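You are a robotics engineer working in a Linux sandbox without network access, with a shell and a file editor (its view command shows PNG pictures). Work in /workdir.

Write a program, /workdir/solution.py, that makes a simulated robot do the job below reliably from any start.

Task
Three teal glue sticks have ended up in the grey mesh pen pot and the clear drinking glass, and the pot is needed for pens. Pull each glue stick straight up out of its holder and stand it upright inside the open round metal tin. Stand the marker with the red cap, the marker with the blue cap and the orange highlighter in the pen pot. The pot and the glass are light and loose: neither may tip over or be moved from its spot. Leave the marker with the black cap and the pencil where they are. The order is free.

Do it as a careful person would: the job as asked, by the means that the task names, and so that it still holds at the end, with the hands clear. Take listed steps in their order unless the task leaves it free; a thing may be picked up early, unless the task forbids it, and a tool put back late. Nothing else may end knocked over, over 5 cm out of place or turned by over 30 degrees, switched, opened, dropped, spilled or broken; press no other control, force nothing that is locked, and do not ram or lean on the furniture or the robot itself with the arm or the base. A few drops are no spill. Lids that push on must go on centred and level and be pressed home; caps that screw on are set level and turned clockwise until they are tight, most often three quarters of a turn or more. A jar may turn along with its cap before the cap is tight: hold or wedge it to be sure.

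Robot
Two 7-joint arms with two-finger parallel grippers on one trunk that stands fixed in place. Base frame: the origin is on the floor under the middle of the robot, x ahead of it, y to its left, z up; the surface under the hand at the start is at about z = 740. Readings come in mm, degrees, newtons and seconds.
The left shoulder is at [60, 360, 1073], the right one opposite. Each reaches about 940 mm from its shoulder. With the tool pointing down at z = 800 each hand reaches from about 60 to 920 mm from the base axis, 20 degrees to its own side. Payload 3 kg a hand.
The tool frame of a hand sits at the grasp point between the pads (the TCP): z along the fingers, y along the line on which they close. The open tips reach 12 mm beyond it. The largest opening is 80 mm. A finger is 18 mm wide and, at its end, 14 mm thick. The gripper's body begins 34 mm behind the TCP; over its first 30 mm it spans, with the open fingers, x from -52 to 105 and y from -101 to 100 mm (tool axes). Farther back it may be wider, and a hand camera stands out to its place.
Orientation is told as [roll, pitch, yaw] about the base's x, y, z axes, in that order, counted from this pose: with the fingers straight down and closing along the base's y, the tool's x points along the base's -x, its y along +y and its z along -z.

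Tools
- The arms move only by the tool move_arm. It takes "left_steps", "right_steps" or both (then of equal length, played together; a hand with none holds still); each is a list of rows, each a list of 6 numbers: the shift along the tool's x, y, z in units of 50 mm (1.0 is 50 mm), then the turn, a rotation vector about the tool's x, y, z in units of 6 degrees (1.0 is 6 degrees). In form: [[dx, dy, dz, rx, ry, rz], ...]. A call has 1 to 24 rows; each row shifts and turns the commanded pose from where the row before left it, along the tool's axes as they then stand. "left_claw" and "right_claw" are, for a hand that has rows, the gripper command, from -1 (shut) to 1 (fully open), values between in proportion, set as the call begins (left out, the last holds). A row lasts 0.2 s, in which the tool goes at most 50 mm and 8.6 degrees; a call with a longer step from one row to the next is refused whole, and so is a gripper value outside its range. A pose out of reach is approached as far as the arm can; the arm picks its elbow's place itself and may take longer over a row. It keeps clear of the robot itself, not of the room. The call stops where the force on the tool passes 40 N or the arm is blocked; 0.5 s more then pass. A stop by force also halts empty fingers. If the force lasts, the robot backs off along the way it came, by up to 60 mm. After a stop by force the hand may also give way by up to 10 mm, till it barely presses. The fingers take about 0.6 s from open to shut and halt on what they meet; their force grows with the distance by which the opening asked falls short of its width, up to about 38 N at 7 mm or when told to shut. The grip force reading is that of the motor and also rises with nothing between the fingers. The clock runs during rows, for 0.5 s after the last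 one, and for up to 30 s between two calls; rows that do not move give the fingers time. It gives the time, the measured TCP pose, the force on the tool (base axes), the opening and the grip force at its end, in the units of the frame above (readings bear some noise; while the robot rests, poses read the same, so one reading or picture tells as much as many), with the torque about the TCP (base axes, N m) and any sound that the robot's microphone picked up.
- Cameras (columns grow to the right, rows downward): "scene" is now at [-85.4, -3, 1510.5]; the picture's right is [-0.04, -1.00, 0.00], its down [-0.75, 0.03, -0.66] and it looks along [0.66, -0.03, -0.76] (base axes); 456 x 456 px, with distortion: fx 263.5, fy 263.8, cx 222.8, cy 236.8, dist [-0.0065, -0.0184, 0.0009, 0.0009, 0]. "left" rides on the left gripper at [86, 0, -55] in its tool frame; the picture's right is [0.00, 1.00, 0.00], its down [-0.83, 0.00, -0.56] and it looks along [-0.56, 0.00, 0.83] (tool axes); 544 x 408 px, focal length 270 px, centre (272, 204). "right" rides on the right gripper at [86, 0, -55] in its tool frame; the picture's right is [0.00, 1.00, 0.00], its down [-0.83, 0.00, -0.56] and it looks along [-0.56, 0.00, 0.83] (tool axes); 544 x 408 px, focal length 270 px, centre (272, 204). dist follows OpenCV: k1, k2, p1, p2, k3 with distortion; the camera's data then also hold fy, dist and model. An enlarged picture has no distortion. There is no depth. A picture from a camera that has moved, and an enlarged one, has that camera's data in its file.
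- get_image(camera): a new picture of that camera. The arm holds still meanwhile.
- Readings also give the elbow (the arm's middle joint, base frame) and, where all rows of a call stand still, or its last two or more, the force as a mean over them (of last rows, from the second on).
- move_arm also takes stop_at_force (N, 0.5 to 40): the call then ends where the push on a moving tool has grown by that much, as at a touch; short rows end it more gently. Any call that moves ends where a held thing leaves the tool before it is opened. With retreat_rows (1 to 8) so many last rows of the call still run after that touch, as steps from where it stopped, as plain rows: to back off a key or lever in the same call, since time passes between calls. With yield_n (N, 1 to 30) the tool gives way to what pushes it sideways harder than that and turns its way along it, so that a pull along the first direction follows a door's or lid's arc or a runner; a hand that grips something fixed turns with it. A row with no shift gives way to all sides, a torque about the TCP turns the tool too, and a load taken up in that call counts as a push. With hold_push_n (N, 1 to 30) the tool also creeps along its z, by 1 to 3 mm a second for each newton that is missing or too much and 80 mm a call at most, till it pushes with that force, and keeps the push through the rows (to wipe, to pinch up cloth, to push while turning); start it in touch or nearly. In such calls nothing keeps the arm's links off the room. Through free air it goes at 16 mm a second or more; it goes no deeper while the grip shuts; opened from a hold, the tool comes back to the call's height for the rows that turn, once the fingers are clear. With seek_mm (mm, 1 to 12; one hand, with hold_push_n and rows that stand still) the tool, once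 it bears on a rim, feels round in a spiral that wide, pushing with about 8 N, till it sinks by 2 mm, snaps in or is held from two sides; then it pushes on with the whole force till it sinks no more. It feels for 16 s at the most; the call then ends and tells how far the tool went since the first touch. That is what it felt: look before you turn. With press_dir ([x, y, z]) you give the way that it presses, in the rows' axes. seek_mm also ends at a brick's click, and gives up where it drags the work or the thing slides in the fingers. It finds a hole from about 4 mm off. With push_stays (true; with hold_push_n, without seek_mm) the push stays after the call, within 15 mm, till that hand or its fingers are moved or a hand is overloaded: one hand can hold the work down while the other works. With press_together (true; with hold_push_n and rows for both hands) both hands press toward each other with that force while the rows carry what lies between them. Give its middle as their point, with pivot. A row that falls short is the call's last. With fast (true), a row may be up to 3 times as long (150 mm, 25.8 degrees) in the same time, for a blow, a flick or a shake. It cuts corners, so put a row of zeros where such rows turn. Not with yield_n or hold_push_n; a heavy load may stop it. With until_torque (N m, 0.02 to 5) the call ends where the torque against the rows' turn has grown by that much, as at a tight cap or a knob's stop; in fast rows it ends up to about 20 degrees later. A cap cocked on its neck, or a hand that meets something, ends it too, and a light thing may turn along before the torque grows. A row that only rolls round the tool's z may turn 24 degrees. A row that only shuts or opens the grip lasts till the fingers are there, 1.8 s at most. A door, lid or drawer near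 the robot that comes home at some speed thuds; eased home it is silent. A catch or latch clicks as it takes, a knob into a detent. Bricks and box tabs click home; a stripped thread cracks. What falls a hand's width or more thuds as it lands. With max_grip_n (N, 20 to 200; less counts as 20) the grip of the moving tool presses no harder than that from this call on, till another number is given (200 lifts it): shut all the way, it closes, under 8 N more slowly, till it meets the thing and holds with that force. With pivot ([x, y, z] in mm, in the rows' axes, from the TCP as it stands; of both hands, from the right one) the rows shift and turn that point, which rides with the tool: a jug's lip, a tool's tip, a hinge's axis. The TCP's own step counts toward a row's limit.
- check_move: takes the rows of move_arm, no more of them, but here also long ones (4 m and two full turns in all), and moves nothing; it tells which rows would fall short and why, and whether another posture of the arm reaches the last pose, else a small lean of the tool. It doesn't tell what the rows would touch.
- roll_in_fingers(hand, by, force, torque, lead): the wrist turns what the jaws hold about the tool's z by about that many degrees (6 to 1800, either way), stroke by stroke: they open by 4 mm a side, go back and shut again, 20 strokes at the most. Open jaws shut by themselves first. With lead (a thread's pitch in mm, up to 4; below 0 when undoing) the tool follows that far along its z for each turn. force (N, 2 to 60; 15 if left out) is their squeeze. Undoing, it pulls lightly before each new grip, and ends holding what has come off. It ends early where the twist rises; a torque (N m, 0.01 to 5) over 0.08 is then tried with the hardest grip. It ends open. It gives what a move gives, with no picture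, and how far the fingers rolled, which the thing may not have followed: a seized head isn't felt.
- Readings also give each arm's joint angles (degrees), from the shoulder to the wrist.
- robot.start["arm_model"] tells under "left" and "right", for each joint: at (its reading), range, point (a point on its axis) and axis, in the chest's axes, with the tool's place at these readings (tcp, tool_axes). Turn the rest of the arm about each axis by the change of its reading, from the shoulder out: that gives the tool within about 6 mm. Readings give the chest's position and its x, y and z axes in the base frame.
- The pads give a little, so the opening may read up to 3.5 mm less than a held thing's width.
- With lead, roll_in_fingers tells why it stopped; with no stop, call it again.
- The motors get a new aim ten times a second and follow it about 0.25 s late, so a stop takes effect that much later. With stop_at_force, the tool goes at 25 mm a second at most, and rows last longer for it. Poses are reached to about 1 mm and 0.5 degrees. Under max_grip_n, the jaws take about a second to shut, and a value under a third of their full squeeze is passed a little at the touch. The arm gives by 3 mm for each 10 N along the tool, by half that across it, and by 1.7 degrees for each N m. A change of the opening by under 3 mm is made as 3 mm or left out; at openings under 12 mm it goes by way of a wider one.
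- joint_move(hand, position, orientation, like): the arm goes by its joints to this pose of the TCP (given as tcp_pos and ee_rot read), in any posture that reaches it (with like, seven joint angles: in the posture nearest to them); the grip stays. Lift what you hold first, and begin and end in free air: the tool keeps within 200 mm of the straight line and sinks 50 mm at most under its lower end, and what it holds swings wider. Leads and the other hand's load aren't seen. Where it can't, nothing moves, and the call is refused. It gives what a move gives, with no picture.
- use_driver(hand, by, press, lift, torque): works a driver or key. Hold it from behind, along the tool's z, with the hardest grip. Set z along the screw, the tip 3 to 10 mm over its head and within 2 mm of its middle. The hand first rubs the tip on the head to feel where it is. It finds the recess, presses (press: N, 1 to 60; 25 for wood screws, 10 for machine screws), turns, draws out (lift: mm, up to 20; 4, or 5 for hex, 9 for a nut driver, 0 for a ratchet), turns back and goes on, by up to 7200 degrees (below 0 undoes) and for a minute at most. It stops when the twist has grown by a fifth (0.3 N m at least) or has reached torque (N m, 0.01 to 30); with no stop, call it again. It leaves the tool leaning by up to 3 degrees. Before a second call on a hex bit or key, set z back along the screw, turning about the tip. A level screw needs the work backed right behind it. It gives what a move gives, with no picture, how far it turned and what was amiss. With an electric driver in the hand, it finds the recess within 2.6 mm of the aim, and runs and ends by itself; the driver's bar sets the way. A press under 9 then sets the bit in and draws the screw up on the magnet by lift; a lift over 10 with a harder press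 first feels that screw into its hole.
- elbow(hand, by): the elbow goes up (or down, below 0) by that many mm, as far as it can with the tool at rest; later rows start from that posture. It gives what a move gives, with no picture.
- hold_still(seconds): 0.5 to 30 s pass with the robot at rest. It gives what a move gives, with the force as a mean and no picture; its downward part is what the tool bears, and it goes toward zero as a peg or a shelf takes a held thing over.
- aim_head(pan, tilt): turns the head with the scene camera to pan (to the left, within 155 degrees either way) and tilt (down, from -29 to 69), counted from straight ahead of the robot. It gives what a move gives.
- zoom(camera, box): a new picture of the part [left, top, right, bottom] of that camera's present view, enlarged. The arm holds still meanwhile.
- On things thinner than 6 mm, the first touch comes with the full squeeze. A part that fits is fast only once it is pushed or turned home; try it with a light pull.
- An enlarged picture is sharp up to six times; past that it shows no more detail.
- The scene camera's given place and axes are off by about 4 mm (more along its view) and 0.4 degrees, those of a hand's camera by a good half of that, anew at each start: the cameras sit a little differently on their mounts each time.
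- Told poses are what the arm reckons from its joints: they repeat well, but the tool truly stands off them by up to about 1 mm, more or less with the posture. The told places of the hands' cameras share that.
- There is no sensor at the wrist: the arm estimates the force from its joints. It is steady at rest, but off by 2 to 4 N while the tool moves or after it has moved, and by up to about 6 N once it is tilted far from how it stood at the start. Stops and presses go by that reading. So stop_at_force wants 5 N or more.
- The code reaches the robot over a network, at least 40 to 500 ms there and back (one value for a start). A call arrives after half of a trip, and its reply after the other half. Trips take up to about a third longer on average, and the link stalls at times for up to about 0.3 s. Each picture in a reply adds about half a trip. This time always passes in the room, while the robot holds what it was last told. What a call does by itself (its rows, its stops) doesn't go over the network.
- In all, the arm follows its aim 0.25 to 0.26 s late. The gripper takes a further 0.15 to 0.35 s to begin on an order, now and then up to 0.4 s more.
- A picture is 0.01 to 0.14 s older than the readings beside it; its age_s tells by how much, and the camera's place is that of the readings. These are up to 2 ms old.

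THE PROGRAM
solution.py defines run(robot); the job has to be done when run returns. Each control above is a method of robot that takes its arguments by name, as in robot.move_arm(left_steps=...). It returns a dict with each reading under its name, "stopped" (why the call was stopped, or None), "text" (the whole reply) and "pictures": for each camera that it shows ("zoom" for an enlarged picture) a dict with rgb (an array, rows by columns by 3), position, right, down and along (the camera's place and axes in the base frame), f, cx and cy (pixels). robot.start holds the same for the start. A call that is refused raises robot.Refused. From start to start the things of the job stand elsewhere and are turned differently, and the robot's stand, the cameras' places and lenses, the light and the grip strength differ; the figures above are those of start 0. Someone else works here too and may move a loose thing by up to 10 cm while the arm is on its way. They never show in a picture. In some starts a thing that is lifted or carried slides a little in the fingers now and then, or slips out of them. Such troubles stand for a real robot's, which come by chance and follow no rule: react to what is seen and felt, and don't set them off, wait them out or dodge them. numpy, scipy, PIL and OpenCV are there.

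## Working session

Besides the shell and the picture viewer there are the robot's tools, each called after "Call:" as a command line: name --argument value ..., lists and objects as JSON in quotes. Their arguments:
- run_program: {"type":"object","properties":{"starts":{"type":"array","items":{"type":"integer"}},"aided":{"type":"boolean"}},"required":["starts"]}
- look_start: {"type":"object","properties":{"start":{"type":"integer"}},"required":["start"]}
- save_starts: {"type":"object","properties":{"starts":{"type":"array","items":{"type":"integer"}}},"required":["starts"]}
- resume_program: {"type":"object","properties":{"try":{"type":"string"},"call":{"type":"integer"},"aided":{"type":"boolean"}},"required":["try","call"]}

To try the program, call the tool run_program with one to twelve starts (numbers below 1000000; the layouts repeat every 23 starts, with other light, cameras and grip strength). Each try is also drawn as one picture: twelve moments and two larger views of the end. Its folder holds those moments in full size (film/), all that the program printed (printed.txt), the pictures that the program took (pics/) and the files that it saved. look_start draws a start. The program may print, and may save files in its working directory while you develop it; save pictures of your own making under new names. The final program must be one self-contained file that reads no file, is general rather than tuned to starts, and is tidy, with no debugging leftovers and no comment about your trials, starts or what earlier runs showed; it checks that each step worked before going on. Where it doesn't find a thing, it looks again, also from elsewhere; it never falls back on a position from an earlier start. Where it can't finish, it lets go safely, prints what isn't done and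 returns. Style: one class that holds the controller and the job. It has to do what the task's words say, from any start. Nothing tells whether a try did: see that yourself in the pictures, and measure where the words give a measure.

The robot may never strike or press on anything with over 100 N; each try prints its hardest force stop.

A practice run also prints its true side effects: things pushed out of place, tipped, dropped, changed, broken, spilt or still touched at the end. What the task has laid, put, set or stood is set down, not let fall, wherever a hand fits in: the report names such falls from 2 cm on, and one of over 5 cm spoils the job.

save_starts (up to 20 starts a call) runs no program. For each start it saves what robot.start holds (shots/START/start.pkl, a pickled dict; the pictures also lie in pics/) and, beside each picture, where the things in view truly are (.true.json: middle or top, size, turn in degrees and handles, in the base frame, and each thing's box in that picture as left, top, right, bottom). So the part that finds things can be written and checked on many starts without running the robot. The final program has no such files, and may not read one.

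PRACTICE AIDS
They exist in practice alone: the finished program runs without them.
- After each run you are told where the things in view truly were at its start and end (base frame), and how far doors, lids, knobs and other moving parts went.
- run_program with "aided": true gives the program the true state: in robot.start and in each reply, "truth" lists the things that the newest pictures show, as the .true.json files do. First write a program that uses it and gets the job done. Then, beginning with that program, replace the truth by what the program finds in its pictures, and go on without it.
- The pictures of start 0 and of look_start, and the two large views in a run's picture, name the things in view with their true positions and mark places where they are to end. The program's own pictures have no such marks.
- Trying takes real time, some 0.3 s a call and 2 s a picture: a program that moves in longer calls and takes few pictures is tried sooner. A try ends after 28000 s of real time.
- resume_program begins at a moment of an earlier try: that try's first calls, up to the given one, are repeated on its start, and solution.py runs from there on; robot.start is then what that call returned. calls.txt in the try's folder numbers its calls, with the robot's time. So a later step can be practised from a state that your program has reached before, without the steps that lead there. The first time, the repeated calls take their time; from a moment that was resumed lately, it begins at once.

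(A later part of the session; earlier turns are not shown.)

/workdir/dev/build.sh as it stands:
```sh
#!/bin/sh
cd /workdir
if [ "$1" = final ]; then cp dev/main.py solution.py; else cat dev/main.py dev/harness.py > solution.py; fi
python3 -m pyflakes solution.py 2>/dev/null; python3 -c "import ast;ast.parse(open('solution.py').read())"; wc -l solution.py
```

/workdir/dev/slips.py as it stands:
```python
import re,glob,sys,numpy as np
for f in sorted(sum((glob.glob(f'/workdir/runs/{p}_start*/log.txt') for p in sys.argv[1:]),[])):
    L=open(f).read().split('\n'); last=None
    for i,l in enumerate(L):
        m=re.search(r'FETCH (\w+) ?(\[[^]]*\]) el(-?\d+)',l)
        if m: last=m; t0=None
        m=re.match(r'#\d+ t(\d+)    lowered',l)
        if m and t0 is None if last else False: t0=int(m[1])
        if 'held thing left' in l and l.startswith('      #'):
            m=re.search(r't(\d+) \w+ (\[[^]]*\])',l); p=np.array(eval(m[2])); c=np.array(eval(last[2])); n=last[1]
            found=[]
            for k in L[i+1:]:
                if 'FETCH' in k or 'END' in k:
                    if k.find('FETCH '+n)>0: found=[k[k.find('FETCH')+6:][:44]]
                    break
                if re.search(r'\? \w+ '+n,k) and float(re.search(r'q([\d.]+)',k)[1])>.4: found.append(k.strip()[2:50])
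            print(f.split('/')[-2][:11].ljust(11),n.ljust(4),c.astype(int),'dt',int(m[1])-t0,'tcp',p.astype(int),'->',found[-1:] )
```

```bash
cd /workdir && for s in 136 137 138; do echo == $s; grep -v "^       ?\|^     tin\|^     pot\|^     glass\|inspect\|^left_\|^right_[etgj]\|SURVEY\|joint_move\|weak\|stopped in\|STOCK\|refit" runs/034_start$s/log.txt | sed -n '/FETCH \(red\|blue\|high\)/,$p' | grep -B7 "for a better" | grep -v "lowered\|DELIVER\|^--" | sed 's/ e\[.*\] t[0-9]*\/[-0-9]*//; s/-> .*//; s/open [0-9.]* //' | cut -c1-140; done | head -75
```

```text
== 136
     held blue[760.0, -44.0, 954.0] el-90 az35
     plan None 0.0s
     plan ('left', [653.4, 88.4, 755.6], 'yaw 45 pitch 29 gap 27.8 cost 4.8', '', '', None) 0.1s
     held blue[644.0, 80.0, 794.0] el-0 az-135
     plan None 0.0s
     plan ('left', [653.8, 88.8, 755.5], 'yaw 45 pitch 28 gap 28.0 cost 4.8', '', '', None) 0.0s
Looking again: the blue marker was put on the desk for a better grip.
     plan None 0.0s
     plan ('left', [649.5, 115.5, 755.7], 'yaw -45 pitch 30 gap 27.0 cost 6.1', '', '', None) 0.0s
     held high[645.0, 120.0, 793.0] el-0 az135
     plan None 0.0s
     plan ('left', [649.3, 115.7, 755.7], 'yaw -45 pitch 29 gap 27.5 cost 6.1', '', '', None) 0.0s
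Looking again: the highlighter was put on the desk for a better grip.
     held high[721.0, -58.0, 948.0] el90 az-160 fit [1.4, -12.0, -0.2, -2.9, 0.1] q0.95 moved 59.6 
     plan None 0.0s
     plan ('right', [651.2, 73.8, 755.6], 'yaw 135 pitch 30 gap 26.9 cost 5.0', '', '', None) 0.0s
     held high[645.0, 79.0, 793.0] el-0 az135
     plan None 0.0s
     plan ('right', [651.4, 73.6, 755.6], 'yaw 135 pitch 30 gap 27.3 cost 5.0', '', '', None) 0.0s
Looking again: the highlighter was put on the desk for a better grip.
== 137
     plan None 0.0s
     plan ('left', [657.1, 400.0, 752.9], 'yaw 0 pitch 18 gap 36.1 cost 14.1', '', '', None) 0.0s
     held red [646.0, 399.0, 795.0] el-0 az-180
     plan None 0.0s
     plan ('left', [657.0, 400.0, 753.1], 'yaw 0 pitch 22 gap 32.9 cost 14.1', '', '', None) 0.0s
Looking again: the red marker was put on the desk for a better grip.
     held blue[731.0, -70.0, 955.0] el90 az148
     plan None 0.0s
     plan ('left', [654.5, 89.5, 755.7], 'yaw 45 pitch 22 gap 24.9 cost 4.9', '', '', None) 0.1s
     held blue[646.0, 80.0, 794.0] el0 az45
     plan None 0.0s
     plan ('left', [654.5, 89.5, 755.8], 'yaw 45 pitch 22 gap 24.6 cost 5.2', '', '', None) 0.0s
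Looking again: the blue marker was put on the desk for a better grip.
     plan None 0.0s
     plan ('left', [668.1, 56.9, 753.8], 'yaw -45 pitch 0 gap 30.5 cost 5.1', '', '', None) 0.0s
     held blue[645.0, 80.0, 794.0] el0 az-45
     plan None 0.0s
     plan ('left', [669.6, 55.4, 752.4], 'yaw -45 pitch 1 gap 27.6 cost 5.0', '', '', None) 0.0s
Looking again: the blue marker was put on the desk for a better grip.
     held high[760.0, -42.0, 947.0] el90 az-18 fit [3.4, 6.3, 0.0, 0.6, 0.5] q1.05 moved 60.4 
     plan None 0.0s
     plan ('left', [645.0, 30.9, 755.9], 'yaw 90 pitch 30 gap 26.7 cost 4.9', '', '', None) 0.1s
     held high[644.0, 41.0, 792.0] el0 az90
     plan None 0.0s
     plan ('left', [645.0, 31.3, 756.0], 'yaw 90 pitch 30 gap 27.0 cost 4.9', '', '', None) 0.0s
Looking again: the highlighter was put on the desk for a better grip.
     held red [644.0, 41.0, 796.0] el-0 az90
     plan None 0.0s
     plan ('left', [645.0, 80.1, 755.4], 'yaw -90 pitch 22 gap 24.1 cost 4.5', '', '', None) 0.0s
     held red [644.0, 40.0, 796.0] el-0 az90
     plan None 0.0s
     plan ('left', [645.0, 120.2, 755.4], 'yaw -90 pitch 23 gap 34.2 cost 4.8', '', '', None) 0.0s
Looking again: the red marker was put on the desk for a better grip.
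== 138
     held red [731.0, -69.0, 954.0] el-90 az26
     plan None 0.0s
     plan ('left', [657.8, 160.0, 755.4], 'yaw 0 pitch 29 gap 28.2 cost 7.0', '', '', None) 0.1s
     held red [646.0, 160.0, 794.0] el-0 az180
     plan None 0.0s
     plan ('left', [658.3, 160.0, 754.9], 'yaw 0 pitch 28 gap 28.0 cost 7.0', '', '', None) 0.0s
Looking again: the red marker was put on the desk for a better grip.
     held high[761.0, -48.0, 949.0] el90 az104 fit [1.4, 7.9, 0.9, 0.1, -0.0] q1.04 moved 58.5 
     plan None 0.0s
     plan ('left', [645.0, 88.9, 759.4], 'yaw -90 pitch 21 gap 35.0 cost 4.7', '', '', None) 0.0s
     held high[646.0, 79.0, 795.0] el0 az-90
     plan None 0.0s
     plan ('left', [645.0, 88.5, 759.6], 'yaw -90 pitch 22 gap 33.1 cost 4.7', '', '', None) 0.0s
Looking again: the highlighter was put on the desk for a better grip.
     plan None 0.0s
     plan ('left', [667.7, 57.3, 753.4], 'yaw -45 pitch -0 gap 29.8 cost 5.1', '', '', None) 0.0s
     held blue[645.0, 81.0, 794.0] el0 az-45
     plan None 0.0s
     plan ('left', [668.1, 56.9, 752.9], 'yaw -45 pitch 0 gap 28.6 cost 5.0', '', '', None) 0.0s
```

```bash
cd /workdir && for s in 136 137 138; do echo == $s; grep -B1 -A2 "FETCH \(red\|blue\|high\)" runs/034_start$s/log.txt | grep -v "^--\|refit" | sed 's/ e\[.*\] t[0-9]*\/[-0-9]*//; s/-> .*//; s/open [0-9.]* //' | grep -A1 -B1 FETCH | awk '/FETCH/{f=$0; print p " || " f} {p=$0}' | cut -c1-170; done; grep -c check: runs/034*/log.txt; grep -h "check:" runs/034*/log.txt | cut -c1-250 | head -8
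```

```text
== 136
     plan ('left', [582.8, -111.7, 755.5], 'yaw 86 pitch 22 gap 8.5 cost 6.0', (1, 22), None, '') 0.0s || #119 t219 FETCH red [579.0, -160.0, 749.0] el0 az86 q0.76
     plan ('right', [603.9, -298.4, 755.5], 'yaw -99 pitch 22 gap 5.5 cost 12.3', (-1, 22), None, '') 0.0s || #146 t280 FETCH red [611.0, -250.0, 749.0] el0 az81 q0.79
     plan ('left', [788.6, 169.3, 755.9], 'yaw 87 pitch 30 gap 12.0 cost 7.2', (-1, 30), None, '') 0.0s || #184 t354 FETCH blue[786.0, 121.0, 749.0] el0 az-93 q0.76
     plan ('left', [678.4, 115.8, 755.9], 'yaw 45 pitch 30 gap 12.0 cost 6.9', (-1, 30), None, '') 0.0s || #242 t483 FETCH blue[644.0, 81.0, 749.0] el0 az-135 q0.71
     plan ('left', [722.1, 331.7, 755.9], 'yaw -57 pitch 30 gap 12.0 cost 14.9', None, None, '') 0.0s || #270 t540 FETCH high[719.0, 337.0, 748.0] el0 az123 q0.81
     plan ('right', [607.7, 156.6, 755.9], 'yaw 135 pitch 30 gap 12.0 cost 11.4', (1, 30), None, '') 0.0s || #320 t641 FETCH high[644.0, 120.0, 748.0] el0 az135 q0.84
     plan ('right', [606.4, 115.2, 755.9], 'yaw 135 pitch 30 gap 12.0 cost 11.0', (1, 30), None, '') 0.0s || #380 t764 FETCH high[643.0, 79.0, 748.0] el0 az135 q0.86
== 137
     plan ('left', [631.9, 76.5, 755.5], 'yaw 4 pitch 22 gap 12.0 cost 15.5', None, None, '') 0.0s || #119 t236 FETCH red [619.0, 76.0, 750.0] el1 az-176 q0.77
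     plan ('left', [727.7, 140.2, 755.5], 'yaw -39 pitch 22 gap 12.0 cost 3.6', (1, 22), None, '') 0.0s || #173 t345 FETCH blue[690.0, 171.0, 749.0] el0 az-39 q0.83
     plan ('left', [681.6, 116.3, 755.9], 'yaw 45 pitch 30 gap 12.0 cost 1.7', (1, 30), None, '') 0.0s || #229 t466 FETCH blue[647.0, 82.0, 749.0] el0 az45 q0.77
     plan ('left', [771.4, 96.5, 753.0], 'yaw 37 pitch 0 gap 12.0 cost 18.8', None, None, '') 0.0s || #256 t528 FETCH blue[745.0, 77.0, 749.0] el0 az37 q0.75
     plan ('right', [612.7, 113.8, 755.9], 'yaw 135 pitch 30 gap 12.0 cost 4.7', (-1, 30), None, '') 0.0s || #303 t625 FETCH blue[647.0, 80.0, 749.0] el0 az-45 q0.79
     plan ('left', [687.3, 260.1, 755.9], 'yaw -21 pitch 30 gap 12.0 cost 3.7', (1, 30), None, '') 0.0s || #338 t699 FETCH high[640.0, 278.0, 748.0] el0 az-21 q0.82
     plan ('left', [644.7, 93.4, 755.9], 'yaw 90 pitch 30 gap 12.0 cost 4.8', (1, 30), None, '') 0.0s || #395 t825 FETCH high[644.0, 42.0, 748.0] el0 az90 q0.82
     plan ('left', [694.1, 402.1, 755.5], 'yaw 0 pitch 22 gap 12.0 cost 2.4', (-1, 22), None, '') 0.0s || #425 t890 FETCH red [646.0, 402.0, 749.0] el0 az-180 q0.68
     plan ('left', [645.5, 132.4, 755.9], 'yaw 90 pitch 30 gap 12.0 cost 3.6', (1, 30), None, '') 0.0s || #484 t1017 FETCH red [646.0, 84.0, 749.0] el0 az90 q0.71
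== 138
     plan ('left', [682.0, 120.4, 755.9], 'yaw 55 pitch 30 gap 12.0 cost 1.8', (-1, 30), None, '') 0.0s || #193 t349 FETCH red [654.0, 81.0, 749.0] el0 az-125 q0.62
     plan ('left', [696.3, 161.4, 755.9], 'yaw -0 pitch 30 gap 12.0 cost 2.6', (-1, 30), None, '') 0.0s || #250 t460 FETCH red [648.0, 162.0, 749.0] el0 az180 q0.62
     plan ('left', [606.7, 419.4, 755.9], 'yaw 81 pitch 30 gap 12.0 cost 3.0', (1, 30), None, '') 0.0s || #282 t514 FETCH high[599.0, 369.0, 748.0] el0 az81 q0.80
     plan ('left', [645.0, 132.6, 755.9], 'yaw 90 pitch 30 gap 12.0 cost 4.1', (-1, 30), None, '') 0.0s || #339 t628 FETCH high[645.0, 82.0, 748.0] el0 az-90 q0.77
     plan ('left', [757.8, 299.8, 755.5], 'yaw 6 pitch 22 gap 12.0 cost 3.5', (1, 22), None, '') 0.0s || #368 t683 FETCH blue[710.0, 294.0, 749.0] el0 az6 q0.67
     plan ('left', [759.2, 156.8, 753.0], 'yaw -19 pitch 0 gap 12.0 cost 17.7', None, None, '') 0.0s || #406 t759 FETCH blue[729.0, 167.0, 752.0] el-3 az-19 q0.66
     plan ('right', [611.9, 115.8, 755.9], 'yaw 134 pitch 30 gap 12.0 cost 15.3', (-1, 30), None, '') 0.0s || #453 t843 FETCH blue[646.0, 81.0, 751.0] el2 az-46 q0.71
     plan ('left', [644.6, 49.5, 755.5], 'yaw 90 pitch 22 gap 12.0 cost 6.3', (-1, 22), None, '') 0.0s || #504 t953 FETCH blue[644.0, 1.0, 749.0] el0 az-90 q0.72
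runs/034_start136/log.txt:1
runs/034_start137/log.txt:0
runs/034_start138/log.txt:0
      check: right hand would fall short: row 2 (row 2: joint 6 at its end (1 is at the shoulder); short by 112.0 mm and 0.0 degrees; another posture of the arm reaches the last pose)
```

```bash
cd /workdir/dev && python slips.py 01[0-9] 02[0-9] 03[0-9] | grep glue | cut -c1-150
```

```text
015_start10 glue [674  -1 792] dt 3 tcp [680  -1 899] -> ['glue[671.0, -1.0, 792.0] el90 az0 q0.67 e[-0']
015_start18 glue [676  50 792] dt 3 tcp [680  50 910] -> ['glue[675.0, 52.0, 792.0] el90 az0 q0.59 e[0.']
017_start17 glue [675 -51 792] dt 3 tcp [680 -50 913] -> ['glue[676.0, -56.0, 792.0] el90 az0 q0.66 e[0']
017_start17 glue [676 -56 792] dt 2 tcp [682 -54 891] -> ['glue[676.0, -56.0, 792.0] el90 az0 q0.67 e[1']
017_start17 glue [ 680 -400  800] dt 3 tcp [ 677 -399  895] -> ['glue[680.0, -400.0, 800.0] el90 az0 q0.73 e[']
017_start3  glue [625   0 792] dt 3 tcp [629   0 927] -> ['glue[625.0, 4.0, 792.0] el90 az0 q0.67 e[-0.']
018_start35 glue [704  49 792] dt 3 tcp [700  50 938] -> ['glue[708.0, 37.0, 792.0] el90 az0 q0.84 e[0.']
019_start55 glue [ 680 -401  800] dt 3 tcp [ 679 -401  897] -> ['glue[680.0, -400.0, 800.0] el90 az0 q0.70 e[']
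022_start46 glue [724 -50 792] dt 2 tcp [728 -50 887] -> ['glue[725.0, -52.0, 792.0] el90 az0 q0.74 e[-']
022_start46 glue [725 -52 792] dt 3 tcp [731 -50 891] -> ['glue[725.0, -53.0, 792.0] el90 az0 q0.70 e[-']
022_start46 glue [646  82 752] dt 3 tcp [619  56 815] -> ['glue[671.0, 61.0, 752.0] el0 az-136 q0.77 e[']
022_start61 glue [ 606 -140  787] dt 290 tcp [ 655 -407 1005] -> ['tin glue[645.0, -177.0, 792.0] el90 az0 q0.47 e[']
023_start11 glue [654   0 792] dt 3 tcp [649   0 896] -> ['glue[654.0, 3.0, 792.0] el90 az0 q0.81']
025_start11 glue [726 -50 792] dt 3 tcp [730 -50 923] -> ['glue[727.0, -52.0, 792.0] el90 az0 q0.67']
025_start11 glue [704   0 792] dt 3 tcp [701   0 902] -> ['glue[704.0, -5.0, 792.0] el90 az0 q0.85']
034_start13 glue [725 -50 792] dt 3 tcp [729 -49 912] -> ['glue[726.0, -44.0, 792.0] el90 az0 q0.78 e[-']
034_start13 glue [754 -50 792] dt 2 tcp [750 -49 895] -> ['glue[755.0, -51.0, 792.0] el90 az0 q0.86 e[0']
```

```bash
cd /workdir/dev && diff main_026.py main.py; ./build.sh final; cp main.py main_035.py
```

```text
44a45
> SEEK = 10.0                                     # so far it feels on where a touch is due
375c376,377
<         self.command(hand, [[0] * 6] * 3 + [row for row, _ in plan], hold_push_n=4,
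---
>         push = 4 + float(np.clip(self.state[hand + "_ft_force"][2], 0, TOUCH))   # the reading has an offset
>         self.command(hand, [[0] * 6] * 3 + [row for row, _ in plan], hold_push_n=push,
901c903,904
<         grid = np.array(list(product(np.arange(-60.0, 61, 3), np.arange(-24.0, 25, 4), [0], [0], [0])))
---
>         slides = (PAD - held.tail) @ held.axis - np.arange(-4, held.kind.length + 5, 4)
>         grid = np.array(list(product(np.arange(-60.0, 61, 3), slides, [0], [0], [0])))
1173c1176
<         for s, turn, pitch in product((7, 20, kind.length / 2, kind.length - 20, kind.length - 7),
---
>         for s, turn, pitch in product((13, 26, kind.length / 2, kind.length - 26, kind.length - 13),
1179a1183
>         brink = min(self.map_value("edge", line[6]) - 7, 55)
1185c1189
<                         or self.map_value("edge", line[6] + stroke) < 55:
---
>                         or self.map_value("edge", line[6] + stroke) < brink:
1301c1305
<         if self.lower(hand, grasp.position) > grasp.spare:
---
>         if self.lower(hand, grasp.position, 0 if grasp.stroke is None else SEEK) > grasp.spare:
1321c1325,1328
<         """Take the held rod over the spot where it is to be set down. Returns that spot."""
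---
>         """Take the held rod over the spot where it is to be set down. Returns that spot.
> 
>         That is on the desk if the grip does not suit the holder, or has failed there several times.
>         """
1323c1330,1331
<         spot = place and self.best(self.releases(held, place, self.rods)) or self.best(self.lay_downs())
---
>         rated = self.releases(held, place, self.rods) if place and len(held.bumps) < 3 else []
>         spot = self.best(rated) or self.best(self.lay_downs())
1340c1348,1349
<         if self.lower(hand, spot.position, beyond=6) > 7:
---
>         depth = SEEK if spot.place else spot.position[2] - DESK
>         if not 1.5 - depth < self.lower(hand, spot.position, depth) < 7:
1342c1351
<             raise RuntimeError(f"the {name} met something on its way down")
---
>             raise RuntimeError(f"the {name} did not touch down where it should")
1457 solution.py
```

Call:
run_program --starts '[139,140,141,142,143,144,145,146,147,148,149,150]'

```text
start 139: the program ran to its end; ended at 627 s after 316 calls; force stops 0; side effects: none; picture: runs/035_start139/film.png
truly, at the start (base frame, mm): glue stick middle [675.0, 50.0, 792.0], turned -90.0 degrees; tin top [662.0, -120.0, 744.0], turned 8.0 degrees; glue stick middle [705.0, 50.0, 792.0], turned -90.0 degrees; glue stick middle [680.0, -300.0, 800.0], turned -90.0 degrees; marker pen middle [559.0, 76.0, 749.0], turned -131.0 degrees; pen pot middle [690.0, 50.0, 789.0], turned -90.0 degrees; highlighter middle [649.0, 388.0, 748.0], turned 39.0 degrees; marker pen middle [608.0, 226.0, 749.0], turned 88.0 degrees; tumbler middle [680.0, -300.0, 786.0], turned -90.0 degrees; cable tin middle [662.0, -120.0, 775.0], turned 8.0 degrees
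truly, at the end (base frame, mm): glue stick middle [695.0, -120.0, 792.0], turned -70.0 degrees; tin top [662.0, -120.0, 744.0], turned 8.0 degrees; glue stick middle [645.0, -92.0, 792.0], turned -130.0 degrees; glue stick middle [645.0, -149.0, 792.0], turned -50.0 degrees; marker pen middle [681.0, 29.0, 811.0], turned -69.0 degrees; pen pot middle [690.0, 50.0, 789.0], turned -90.0 degrees; highlighter middle [678.0, 68.0, 805.0], turned -66.0 degrees; marker pen middle [711.0, 52.0, 811.0], turned -108.0 degrees; tumbler middle [680.0, -300.0, 786.0], turned -90.0 degrees
truly, parts that move: printer copy button slides from 0 (shut) to 2 (open) mm: -0 at the start, -0 to -0 on the way, -0 at the end; printer power button slides from 0 (shut) to 2 (open) mm: -0 at the start, -0 to -0 on the way, -0 at the end; printer scan button slides from 0 (shut) to 2 (open) mm: -0 at the start, -0 to -0 on the way, -0 at the end; printer test button slides from 0 (shut) to 2 (open) mm: -0 at the start, -0 to -0 on the way, -0 at the end; printer stop button slides from 0 (shut) to 2 (open) mm: -0 at the start, -0 to -0 on the way, -0 at the end; printer paper flap turns from 0 (shut) to 90 (open) degrees: 90 at the start, 90 to 90 on the way, 90 at the end; printer scanner unit turns from 0 (shut) to 62 (open) degrees: -0 at the start, -0 to -0 on the way, -0 at the end
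Looking again: the blue marker left the fingers.
Looking again: the highlighter left the fingers.
Done.

start 140: the program ran to its end; ended at 427 s after 240 calls; force stops 0; side effects: none; picture: runs/035_start140/film.png
truly, at the start (base frame, mm): glue stick middle [725.0, -50.0, 792.0], turned -90.0 degrees; tin top [666.0, -239.0, 744.0], turned 26.0 degrees; glue stick middle [755.0, -50.0, 792.0], turned -90.0 degrees; glue stick middle [730.0, -400.0, 800.0], turned -90.0 degrees; marker pen middle [779.0, 71.0, 749.0], turned -73.0 degrees; pen pot middle [740.0, -50.0, 789.0], turned -90.0 degrees; highlighter middle [682.0, 66.0, 748.0], turned 82.0 degrees; marker pen middle [672.0, 314.0, 749.0], turned -47.0 degrees; tumbler middle [730.0, -400.0, 786.0], turned -90.0 degrees; cable tin middle [666.0, -239.0, 775.0], turned 26.0 degrees
truly, at the end (base frame, mm): glue stick middle [699.0, -239.0, 792.0], turned -80.0 degrees; tin top [666.0, -239.0, 744.0], turned 26.0 degrees; glue stick middle [650.0, -211.0, 792.0], turned -80.0 degrees; glue stick middle [651.0, -267.0, 792.0], turned -50.0 degrees; marker pen middle [763.0, -48.0, 811.0], turned -95.0 degrees; pen pot middle [740.0, -50.0, 789.0], turned -90.0 degrees; highlighter middle [731.0, -70.0, 805.0], turned -76.0 degrees; marker pen middle [728.0, -35.0, 811.0], turned -77.0 degrees; tumbler middle [730.0, -400.0, 786.0], turned -90.0 degrees; cable tin middle [666.0, -239.0, 775.0], turned 26.0 degrees
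truly, parts that move: printer copy button slides from 0 (shut) to 2 (open) mm: -0 at the start, -0 to -0 on the way, -0 at the end; printer scan button slides from 0 (shut) to 2 (open) mm: -0 at the start, -0 to -0 on the way, -0 at the end; printer test button slides from 0 (shut) to 2 (open) mm: -0 at the start, -0 to -0 on the way, -0 at the end; printer power button slides from 0 (shut) to 2 (open) mm: -0 at the start, -0 to -0 on the way, -0 at the end
Done.

start 141: the program ran to its end; ended at 519 s after 247 calls; force stops 0; side effects: none; picture: runs/035_start141/film.png
truly, at the start (base frame, mm): glue stick middle [625.0, 0.0, 792.0], turned -90.0 degrees; tin top [600.0, -194.0, 744.0], turned -73.0 degrees; glue stick middle [655.0, 0.0, 792.0], turned -90.0 degrees; glue stick middle [630.0, -350.0, 800.0], turned -90.0 degrees; marker pen middle [516.0, -18.0, 749.0], turned 122.0 degrees; pen pot middle [640.0, 0.0, 789.0], turned -90.0 degrees; highlighter middle [619.0, 134.0, 748.0], turned -159.0 degrees; marker pen middle [662.0, 370.0, 749.0], turned -37.0 degrees; tumbler middle [630.0, -350.0, 786.0], turned -90.0 degrees; cable tin middle [600.0, -194.0, 775.0], turned -73.0 degrees; printer power button middle [826.0, 486.0, 913.0], slid to -0.0 (shut 0.0, open 2.0); printer test button middle [878.0, 421.0, 913.0], slid to -0.0 (shut 0.0, open 2.0); printer stop button middle [896.0, 399.0, 913.0], slid to -0.0 (shut 0.0, open 2.0); clear cables sticker middle [770.0, -194.0, 740.0], turned -106.0 degrees; backing of the cables sticker middle [772.0, -185.0, 740.0], turned -106.0 degrees; clear hello sticker middle [774.0, 281.0, 740.0], turned -77.0 degrees
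truly, at the end (base frame, mm): glue stick middle [631.0, -194.0, 792.0], turned -70.0 degrees; tin top [600.0, -194.0, 744.0], turned -73.0 degrees; glue stick middle [585.0, -167.0, 792.0], turned -140.0 degrees; glue stick middle [581.0, -222.0, 792.0], turned -50.0 degrees; marker pen middle [631.0, -19.0, 811.0], turned 123.0 degrees; pen pot middle [640.0, 0.0, 789.0], turned -90.0 degrees; highlighter middle [647.0, 10.0, 805.0], turned -123.0 degrees; marker pen middle [628.0, 18.0, 811.0], turned -64.0 degrees; tumbler middle [630.0, -350.0, 786.0], turned -90.0 degrees; printer power button middle [826.0, 486.0, 913.0], slid to -0.0 (shut 0.0, open 2.0); cable tin middle [600.0, -194.0, 775.0], turned -73.0 degrees; printer copy button middle [844.0, 464.0, 913.0], slid to -0.0 (shut 0.0, open 2.0); printer scan button middle [861.0, 442.0, 913.0], slid to -0.0 (shut 0.0, open 2.0); printer test button middle [878.0, 421.0, 913.0], slid to -0.0 (shut 0.0, open 2.0)
truly, parts that move: printer power button slides from 0 (shut) to 2 (open) mm: -0 at the start, -0 to -0 on the way, -0 at the end; printer test button slides from 0 (shut) to 2 (open) mm: -0 at the start, -0 to -0 on the way, -0 at the end; printer stop button slides from 0 (shut) to 2 (open) mm: -0 at the start, -0 to -0 on the way, -0 at the end; printer copy button slides from 0 (shut) to 2 (open) mm: -0 at the start, -0 to -0 on the way, -0 at the end; printer scan button slides from 0 (shut) to 2 (open) mm: -0 at the start, -0 to -0 on the way, -0 at the end
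Done.

start 142: the program ran to its end; ended at 552 s after 276 calls; force stops 0; side effects: none; picture: runs/035_start142/film.png
truly, at the start (base frame, mm): glue stick middle [675.0, 0.0, 792.0], turned -90.0 degrees; tin top [626.0, -144.0, 744.0], turned -90.0 degrees; glue stick middle [705.0, 0.0, 792.0], turned -90.0 degrees; glue stick middle [680.0, -350.0, 800.0], turned -90.0 degrees; marker pen middle [575.0, -5.0, 749.0], turned 145.0 degrees; pen pot middle [690.0, 0.0, 789.0], turned -90.0 degrees; highlighter middle [537.0, 286.0, 748.0], turned 120.0 degrees; marker pen middle [658.0, 230.0, 749.0], turned 119.0 degrees; tumbler middle [680.0, -350.0, 786.0], turned -90.0 degrees; cable tin middle [626.0, -144.0, 775.0], turned -90.0 degrees; lake photo middle [827.0, -365.0, 740.0], turned -84.0 degrees; clear cables sticker middle [819.0, -194.0, 740.0], turned -106.0 degrees; backing of the cables sticker middle [822.0, -185.0, 740.0], turned -106.0 degrees
truly, at the end (base frame, mm): glue stick middle [660.0, -144.0, 792.0], turned -70.0 degrees; tin top [626.0, -144.0, 744.0], turned -90.0 degrees; glue stick middle [610.0, -115.0, 792.0], turned -130.0 degrees; glue stick middle [611.0, -173.0, 792.0], turned -50.0 degrees; marker pen middle [684.0, -10.0, 811.0], turned 125.0 degrees; pen pot middle [690.0, 0.0, 789.0], turned -90.0 degrees; highlighter middle [712.0, 4.0, 805.0], turned -114.0 degrees; marker pen middle [679.0, 18.0, 811.0], turned -84.0 degrees; tumbler middle [680.0, -350.0, 786.0], turned -90.0 degrees; cable tin middle [626.0, -144.0, 775.0], turned -90.0 degrees
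truly, parts that move: printer power button slides from 0 (shut) to 2 (open) mm: -0 at the start, -0 to -0 on the way, -0 at the end; printer copy button slides from 0 (shut) to 2 (open) mm: -0 at the start, -0 to -0 on the way, -0 at the end; printer scan button slides from 0 (shut) to 2 (open) mm: -0 at the start, -0 to -0 on the way, -0 at the end; printer test button slides from 0 (shut) to 2 (open) mm: -0 at the start, -0 to -0 on the way, -0 at the end; printer stop button slides from 0 (shut) to 2 (open) mm: -0 at the start, -0 to -0 on the way, -0 at the end
Looking again: the highlighter left the fingers.
Done.

start 143: the program ran to its end; ended at 611 s after 301 calls; force stops 0; side effects: none; picture: runs/035_start143/film.png
truly, at the start (base frame, mm): glue stick middle [725.0, -50.0, 792.0], turned -90.0 degrees; tin top [664.0, -194.0, 744.0], turned 82.0 degrees; glue stick middle [755.0, -50.0, 792.0], turned -90.0 degrees; glue stick middle [730.0, -400.0, 800.0], turned -90.0 degrees; marker pen middle [598.0, -21.0, 749.0], turned -123.0 degrees; pen pot middle [740.0, -50.0, 789.0], turned -90.0 degrees; highlighter middle [612.0, 170.0, 748.0], turned -99.0 degrees; marker pen middle [663.0, 367.0, 749.0], turned -90.0 degrees; tumbler middle [730.0, -400.0, 786.0], turned -90.0 degrees; cable tin middle [664.0, -194.0, 775.0], turned 82.0 degrees
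truly, at the end (base frame, mm): glue stick middle [697.0, -195.0, 792.0], turned -80.0 degrees; tin top [664.0, -194.0, 744.0], turned 82.0 degrees; glue stick middle [647.0, -167.0, 792.0], turned -70.0 degrees; glue stick middle [647.0, -224.0, 792.0], turned -50.0 degrees; marker pen middle [732.0, -70.0, 811.0], turned -83.0 degrees; pen pot middle [740.0, -50.0, 789.0], turned -90.0 degrees; highlighter middle [761.0, -47.0, 805.0], turned -85.0 degrees; marker pen middle [728.0, -32.0, 811.0], turned -83.0 degrees; tumbler middle [730.0, -400.0, 786.0], turned -90.0 degrees; cable tin middle [664.0, -194.0, 775.0], turned 82.0 degrees
truly, parts that move: printer scan button slides from 0 (shut) to 2 (open) mm: -0 at the start, -0 to -0 on the way, -0 at the end; printer test button slides from 0 (shut) to 2 (open) mm: -0 at the start, -0 to -0 on the way, -0 at the end; printer power button slides from 0 (shut) to 2 (open) mm: -0 at the start, -0 to -0 on the way, -0 at the end; printer copy button slides from 0 (shut) to 2 (open) mm: -0 at the start, -0 to -0 on the way, -0 at the end; printer paper flap turns from 0 (shut) to 90 (open) degrees: 90 at the start, 90 to 90 on the way, 90 at the end; printer tray extension slides from 0 (shut) to 82 (open) mm: 0 at the start, 0 to 0 on the way, 0 at the end
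Looking again: the red marker was put on the desk for a better grip.
Looking again: the red marker is not where it was.
Done.

start 144: the program ran to its end; ended at 615 s after 266 calls; force stops 0; side effects: none; picture: runs/035_start144/film.png
truly, at the start (base frame, mm): glue stick middle [675.0, 0.0, 792.0], turned -90.0 degrees; tin top [614.0, -205.0, 744.0], turned 92.0 degrees; glue stick middle [705.0, 0.0, 792.0], turned -90.0 degrees; glue stick middle [680.0, -350.0, 800.0], turned -90.0 degrees; marker pen middle [557.0, 13.0, 749.0], turned 68.0 degrees; pen pot middle [690.0, 0.0, 789.0], turned -90.0 degrees; highlighter middle [674.0, 394.0, 748.0], turned 35.0 degrees; marker pen middle [728.0, 275.0, 749.0], turned 118.0 degrees; tumbler middle [680.0, -350.0, 786.0], turned -90.0 degrees; cable tin middle [614.0, -205.0, 775.0], turned 92.0 degrees
truly, at the end (base frame, mm): glue stick middle [645.0, -205.0, 792.0], turned -80.0 degrees; tin top [614.0, -205.0, 744.0], turned 92.0 degrees; glue stick middle [598.0, -178.0, 792.0], turned -130.0 degrees; glue stick middle [597.0, -233.0, 792.0], turned -50.0 degrees; marker pen middle [682.0, -20.0, 811.0], turned -73.0 degrees; pen pot middle [690.0, 0.0, 789.0], turned -90.0 degrees; highlighter middle [679.0, 16.0, 805.0], turned 169.0 degrees; marker pen middle [713.0, 3.0, 811.0], turned -94.0 degrees; tumbler middle [680.0, -350.0, 786.0], turned -90.0 degrees; cable tin middle [614.0, -205.0, 775.0], turned 92.0 degrees
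truly, parts that move: printer power button slides from 0 (shut) to 2 (open) mm: -0 at the start, -0 to -0 on the way, -0 at the end; printer copy button slides from 0 (shut) to 2 (open) mm: -0 at the start, -0 to -0 on the way, -0 at the end; printer stop button slides from 0 (shut) to 2 (open) mm: -0 at the start, -0 to -0 on the way, -0 at the end; printer paper flap turns from 0 (shut) to 90 (open) degrees: 90 at the start, 90 to 90 on the way, 90 at the end; printer scan button slides from 0 (shut) to 2 (open) mm: -0 at the start, -0 to -0 on the way, -0 at the end; printer test button slides from 0 (shut) to 2 (open) mm: -0 at the start, -0 to -0 on the way, -0 at the end; printer tray extension slides from 0 (shut) to 82 (open) mm: 0 at the start, 0 to 0 on the way, 0 at the end
Looking again: the highlighter is not where it was.
Done.

start 145: the program ran to its end; ended at 499 s after 242 calls; force stops 0; side effects: none; picture: runs/035_start145/film.png
truly, at the start (base frame, mm): glue stick middle [725.0, 0.0, 792.0], turned -90.0 degrees; tin top [650.0, -193.0, 744.0], turned 107.0 degrees; glue stick middle [755.0, 0.0, 792.0], turned -90.0 degrees; glue stick middle [730.0, -350.0, 800.0], turned -90.0 degrees; marker pen middle [652.0, 53.0, 749.0], turned 72.0 degrees; pen pot middle [740.0, 0.0, 789.0], turned -90.0 degrees; highlighter middle [627.0, 265.0, 748.0], turned -120.0 degrees; marker pen middle [733.0, 233.0, 749.0], turned -69.0 degrees; tumbler middle [730.0, -350.0, 786.0], turned -90.0 degrees; cable tin middle [650.0, -193.0, 775.0], turned 107.0 degrees
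truly, at the end (base frame, mm): glue stick middle [681.0, -193.0, 792.0], turned -80.0 degrees; tin top [650.0, -193.0, 744.0], turned 107.0 degrees; glue stick middle [633.0, -165.0, 792.0], turned -170.0 degrees; glue stick middle [632.0, -222.0, 792.0], turned -5.0 degrees; marker pen middle [729.0, -21.0, 811.0], turned -75.0 degrees; pen pot middle [740.0, 0.0, 789.0], turned -90.0 degrees; highlighter middle [761.0, 3.0, 805.0], turned -85.0 degrees; marker pen middle [726.0, 18.0, 811.0], turned -68.0 degrees; tumbler middle [730.0, -350.0, 786.0], turned -90.0 degrees; cable tin middle [650.0, -193.0, 775.0], turned 107.0 degrees
truly, parts that move: printer stop button slides from 0 (shut) to 2 (open) mm: -0 at the start, -0 to -0 on the way, -0 at the end; printer power button slides from 0 (shut) to 2 (open) mm: -0 at the start, -0 to -0 on the way, -0 at the end; printer copy button slides from 0 (shut) to 2 (open) mm: -0 at the start, -0 to -0 on the way, -0 at the end; printer scan button slides from 0 (shut) to 2 (open) mm: -0 at the start, -0 to -0 on the way, -0 at the end; printer test button slides from 0 (shut) to 2 (open) mm: -0 at the start, -0 to -0 on the way, -0 at the end
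Done.

start 146: the program ran to its end; ended at 560 s after 237 calls; force stops 0; side effects: none; picture: runs/035_start146/film.png
truly, at the start (base frame, mm): glue stick middle [625.0, 50.0, 792.0], turned -90.0 degrees; tin top [569.0, -108.0, 744.0], turned 83.0 degrees; glue stick middle [655.0, 50.0, 792.0], turned -90.0 degrees; glue stick middle [630.0, -300.0, 800.0], turned -90.0 degrees; marker pen middle [510.0, 33.0, 749.0], turned -10.0 degrees; pen pot middle [640.0, 50.0, 789.0], turned -90.0 degrees; highlighter middle [506.0, 184.0, 748.0], turned 170.0 degrees; marker pen middle [583.0, 441.0, 749.0], turned -53.0 degrees; tumbler middle [630.0, -300.0, 786.0], turned -90.0 degrees; cable tin middle [569.0, -108.0, 775.0], turned 83.0 degrees; clear cables sticker middle [769.0, -144.0, 740.0], turned -106.0 degrees; backing of the cables sticker middle [772.0, -135.0, 740.0], turned -106.0 degrees; lake photo middle [777.0, -315.0, 740.0], turned -84.0 degrees
truly, at the end (base frame, mm): glue stick middle [603.0, -109.0, 792.0], turned -130.0 degrees; tin top [569.0, -108.0, 744.0], turned 83.0 degrees; glue stick middle [554.0, -80.0, 792.0], turned -130.0 degrees; glue stick middle [554.0, -137.0, 792.0], turned 10.0 degrees; marker pen middle [630.0, 29.0, 811.0], turned 116.0 degrees; pen pot middle [640.0, 50.0, 789.0], turned -90.0 degrees; highlighter middle [661.0, 51.0, 805.0], turned -94.0 degrees; marker pen middle [628.0, 63.0, 811.0], turned -67.0 degrees; tumbler middle [630.0, -300.0, 786.0], turned -90.0 degrees; printer copy button middle [844.0, 514.0, 913.0], slid to -0.0 (shut 0.0, open 2.0); printer scan button middle [861.0, 492.0, 913.0], slid to -0.0 (shut 0.0, open 2.0); printer test button middle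 [878.0, 470.0, 913.0], slid to -0.0 (shut 0.0, open 2.0)
truly, parts that move: printer power button slides from 0 (shut) to 2 (open) mm: -0 at the start, -0 to -0 on the way, -0 at the end; printer copy button slides from 0 (shut) to 2 (open) mm: -0 at the start, -0 to -0 on the way, -0 at the end; printer scan button slides from 0 (shut) to 2 (open) mm: -0 at the start, -0 to -0 on the way, -0 at the end; printer test button slides from 0 (shut) to 2 (open) mm: -0 at the start, -0 to -0 on the way, -0 at the end; printer stop button slides from 0 (shut) to 2 (open) mm: -0 at the start, -0 to -0 on the way, -0 at the end
Done.

start 147: the program ran to its end; ended at 485 s after 238 calls; force stops 0; side effects: none; picture: runs/035_start147/film.png
truly, at the start (base frame, mm): glue stick middle [675.0, -50.0, 792.0], turned -90.0 degrees; tin top [662.0, -224.0, 744.0], turned 78.0 degrees; glue stick middle [705.0, -50.0, 792.0], turned -90.0 degrees; glue stick middle [680.0, -400.0, 800.0], turned -90.0 degrees; marker pen middle [561.0, 100.0, 749.0], turned -48.0 degrees; pen pot middle [690.0, -50.0, 789.0], turned -90.0 degrees; highlighter middle [618.0, 251.0, 748.0], turned -51.0 degrees; marker pen middle [701.0, 165.0, 749.0], turned -96.0 degrees; tumbler middle [680.0, -400.0, 786.0], turned -90.0 degrees; cable tin middle [662.0, -224.0, 775.0], turned 78.0 degrees
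truly, at the end (base frame, mm): glue stick middle [695.0, -225.0, 792.0], turned -80.0 degrees; tin top [662.0, -224.0, 744.0], turned 78.0 degrees; glue stick middle [645.0, -196.0, 792.0], turned -70.0 degrees; glue stick middle [645.0, -254.0, 792.0], turned -35.0 degrees; marker pen middle [681.0, -71.0, 811.0], turned -78.0 degrees; pen pot middle [690.0, -50.0, 789.0], turned -90.0 degrees; highlighter middle [712.0, -48.0, 805.0], turned -85.0 degrees; marker pen middle [676.0, -34.0, 811.0], turned -76.0 degrees; tumbler middle [680.0, -400.0, 786.0], turned -90.0 degrees; cable tin middle [662.0, -224.0, 775.0], turned 78.0 degrees; printer power button middle [876.0, 436.0, 913.0], slid to -0.0 (shut 0.0, open 2.0)
truly, parts that move: printer power button slides from 0 (shut) to 2 (open) mm: -0 at the start, -0 to -0 on the way, -0 at the end; printer copy button slides from 0 (shut) to 2 (open) mm: -0 at the start, -0 to -0 on the way, -0 at the end; printer scan button slides from 0 (shut) to 2 (open) mm: -0 at the start, -0 to -0 on the way, -0 at the end; printer test button slides from 0 (shut) to 2 (open) mm: -0 at the start, -0 to -0 on the way, -0 at the end; printer stop button slides from 0 (shut) to 2 (open) mm: -0 at the start, -0 to -0 on the way, -0 at the end
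Done.

start 148: the program ran to its end; ended at 946 s after 403 calls; force stops 0; side effects: none; picture: runs/035_start148/film.png
truly, at the start (base frame, mm): glue stick middle [675.0, 0.0, 792.0], turned -90.0 degrees; tin top [646.0, -215.0, 744.0], turned 91.0 degrees; glue stick middle [705.0, 0.0, 792.0], turned -90.0 degrees; glue stick middle [680.0, -350.0, 800.0], turned -90.0 degrees; marker pen middle [576.0, -91.0, 749.0], turned 1.0 degrees; pen pot middle [690.0, 0.0, 789.0], turned -90.0 degrees; highlighter middle [608.0, 266.0, 748.0], turned -118.0 degrees; marker pen middle [734.0, 429.0, 749.0], turned 113.0 degrees; tumbler middle [680.0, -350.0, 786.0], turned -90.0 degrees; cable tin middle [646.0, -215.0, 775.0], turned 91.0 degrees; backing of the explore sticker middle [812.0, 128.0, 740.0], turned -97.0 degrees; clear explore sticker middle [811.0, 119.0, 740.0], turned -97.0 degrees; printer copy button middle [894.0, 464.0, 913.0], slid to -0.0 (shut 0.0, open 2.0); printer power button middle [876.0, 486.0, 913.0], slid to -0.0 (shut 0.0, open 2.0); clear hello sticker middle [824.0, 281.0, 740.0], turned -77.0 degrees; backing of the hello sticker middle [822.0, 290.0, 740.0], turned -77.0 degrees
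truly, at the end (base frame, mm): glue stick middle [678.0, -215.0, 792.0], turned -80.0 degrees; tin top [646.0, -215.0, 744.0], turned 91.0 degrees; glue stick middle [629.0, -188.0, 792.0], turned -70.0 degrees; glue stick middle [630.0, -245.0, 792.0], turned -50.0 degrees; marker pen middle [683.0, -20.0, 811.0], turned -139.0 degrees; pen pot middle [690.0, 0.0, 789.0], turned -90.0 degrees; highlighter middle [713.0, 6.0, 805.0], turned -96.0 degrees; marker pen middle [679.0, 20.0, 811.0], turned -66.0 degrees; tumbler middle [680.0, -350.0, 786.0], turned -90.0 degrees; cable tin middle [646.0, -215.0, 775.0], turned 91.0 degrees
truly, parts that move: printer copy button slides from 0 (shut) to 2 (open) mm: -0 at the start, -0 to -0 on the way, -0 at the end; printer power button slides from 0 (shut) to 2 (open) mm: -0 at the start, -0 to -0 on the way, -0 at the end; printer stop button slides from 0 (shut) to 2 (open) mm: -0 at the start, -0 to -0 on the way, -0 at the end; printer scan button slides from 0 (shut) to 2 (open) mm: -0 at the start, -0 to -0 on the way, -0 at the end; printer test button slides from 0 (shut) to 2 (open) mm: -0 at the start, -0 to -0 on the way, -0 at the end; printer paper flap turns from 0 (shut) to 90 (open) degrees: 90 at the start, 90 to 90 on the way, 90 at the end; printer tray extension slides from 0 (shut) to 82 (open) mm: 0 at the start, 0 to 0 on the way, 0 at the end; printer scanner unit turns from 0 (shut) to 62 (open) degrees: -0 at the start, -0 to -0 on the way, -0 at the end
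Looking again: the red marker left the fingers.
Looking again: the blue marker left the fingers.
Looking again: the blue marker left the fingers.
Looking again: the fingers met something on their way to the blue marker.
Done.

start 149: the program ran to its end; ended at 477 s after 239 calls; force stops 0; side effects: none; picture: runs/035_start149/film.png
truly, at the start (base frame, mm): glue stick middle [625.0, 50.0, 792.0], turned -90.0 degrees; tin top [553.0, -110.0, 744.0], turned -100.0 degrees; glue stick middle [655.0, 50.0, 792.0], turned -90.0 degrees; glue stick middle [630.0, -300.0, 800.0], turned -90.0 degrees; marker pen middle [576.0, 243.0, 749.0], turned -151.0 degrees; pen pot middle [640.0, 50.0, 789.0], turned -90.0 degrees; highlighter middle [647.0, 449.0, 748.0], turned -49.0 degrees; marker pen middle [702.0, 295.0, 749.0], turned -90.0 degrees; tumbler middle [630.0, -300.0, 786.0], turned -90.0 degrees; cable tin middle [553.0, -110.0, 775.0], turned -100.0 degrees; clear cables sticker middle [769.0, -144.0, 740.0], turned -106.0 degrees; backing of the cables sticker middle [772.0, -135.0, 740.0], turned -106.0 degrees; lake photo middle [777.0, -315.0, 740.0], turned -84.0 degrees
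truly, at the end (base frame, mm): glue stick middle [585.0, -111.0, 792.0], turned -130.0 degrees; tin top [553.0, -110.0, 744.0], turned -100.0 degrees; glue stick middle [537.0, -82.0, 792.0], turned -130.0 degrees; glue stick middle [536.0, -140.0, 792.0], turned -170.0 degrees; marker pen middle [631.0, 32.0, 811.0], turned -83.0 degrees; pen pot middle [640.0, 50.0, 789.0], turned -90.0 degrees; highlighter middle [629.0, 70.0, 805.0], turned -75.0 degrees; marker pen middle [660.0, 49.0, 811.0], turned -96.0 degrees; tumbler middle [630.0, -300.0, 786.0], turned -90.0 degrees; printer copy button middle [844.0, 514.0, 913.0], slid to -0.0 (shut 0.0, open 2.0); printer scan button middle [861.0, 492.0, 913.0], slid to -0.0 (shut 0.0, open 2.0); cable tin middle [553.0, -110.0, 775.0], turned -100.0 degrees; printer test button middle [878.0, 470.0, 913.0], slid to -0.0 (shut 0.0, open 2.0)
truly, parts that move: printer scan button slides from 0 (shut) to 2 (open) mm: -0 at the start, -0 to -0 on the way, -0 at the end; printer test button slides from 0 (shut) to 2 (open) mm: -0 at the start, -0 to -0 on the way, -0 at the end; printer stop button slides from 0 (shut) to 2 (open) mm: -0 at the start, -0 to -0 on the way, -0 at the end; printer copy button slides from 0 (shut) to 2 (open) mm: -0 at the start, -0 to -0 on the way, -0 at the end; printer power button slides from 0 (shut) to 2 (open) mm: -0 at the start, -0 to -0 on the way, -0 at the end
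Done.

start 150: the program ran to its end; ended at 610 s after 282 calls; force stops 0; side effects: none; picture: runs/035_start150/film.png
truly, at the start (base frame, mm): glue stick middle [675.0, 50.0, 792.0], turned -90.0 degrees; tin top [590.0, -125.0, 744.0], turned 125.0 degrees; glue stick middle [705.0, 50.0, 792.0], turned -90.0 degrees; glue stick middle [680.0, -300.0, 800.0], turned -90.0 degrees; marker pen middle [567.0, 135.0, 749.0], turned -78.0 degrees; pen pot middle [690.0, 50.0, 789.0], turned -90.0 degrees; highlighter middle [538.0, 314.0, 748.0], turned -77.0 degrees; marker pen middle [694.0, 189.0, 749.0], turned 151.0 degrees; tumbler middle [680.0, -300.0, 786.0], turned -90.0 degrees; cable tin middle [590.0, -125.0, 775.0], turned 125.0 degrees
truly, at the end (base frame, mm): glue stick middle [625.0, -125.0, 792.0], turned -130.0 degrees; tin top [590.0, -125.0, 744.0], turned 125.0 degrees; glue stick middle [575.0, -95.0, 792.0], turned -130.0 degrees; glue stick middle [574.0, -155.0, 792.0], turned 25.0 degrees; marker pen middle [680.0, 30.0, 811.0], turned -84.0 degrees; pen pot middle [690.0, 50.0, 789.0], turned -90.0 degrees; highlighter middle [711.0, 53.0, 805.0], turned -85.0 degrees; marker pen middle [676.0, 68.0, 811.0], turned -66.0 degrees; tumbler middle [680.0, -300.0, 786.0], turned -90.0 degrees; cable tin middle [590.0, -125.0, 775.0], turned 125.0 degrees
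truly, parts that move: printer power button slides from 0 (shut) to 2 (open) mm: -0 at the start, -0 to -0 on the way, -0 at the end; printer copy button slides from 0 (shut) to 2 (open) mm: -0 at the start, -0 to -0 on the way, -0 at the end; printer scan button slides from 0 (shut) to 2 (open) mm: -0 at the start, -0 to -0 on the way, -0 at the end; printer test button slides from 0 (shut) to 2 (open) mm: -0 at the start, -0 to -0 on the way, -0 at the end; printer stop button slides from 0 (shut) to 2 (open) mm: -0 at the start, -0 to -0 on the way, -0 at the end
Looking again: the blue marker was put on the desk for a better grip.
Done.
```

```bash
cd /workdir; cmp solution.py dev/main_035.py && echo same; wc -l solution.py; grep -nE "open\(|pickle|np\.load|imread|imwrite|truth|debug|TODO" solution.py | head; ls runs | tail -14; ls runs/035_start148; cat runs/035_start148/printed.txt | head -60
```

```text
same
1457 solution.py
034_start137
034_start138
035_start139
035_start140
035_start141
035_start142
035_start143
035_start144
035_start145
035_start146
035_start147
035_start148
035_start149
035_start150
calls.txt
film
film.png
pics
printed.txt
solution.py
Looking again: the red marker left the fingers.
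Looking again: the blue marker left the fingers.
Looking again: the blue marker left the fingers.
Looking again: the fingers met something on their way to the blue marker.
Done.
```

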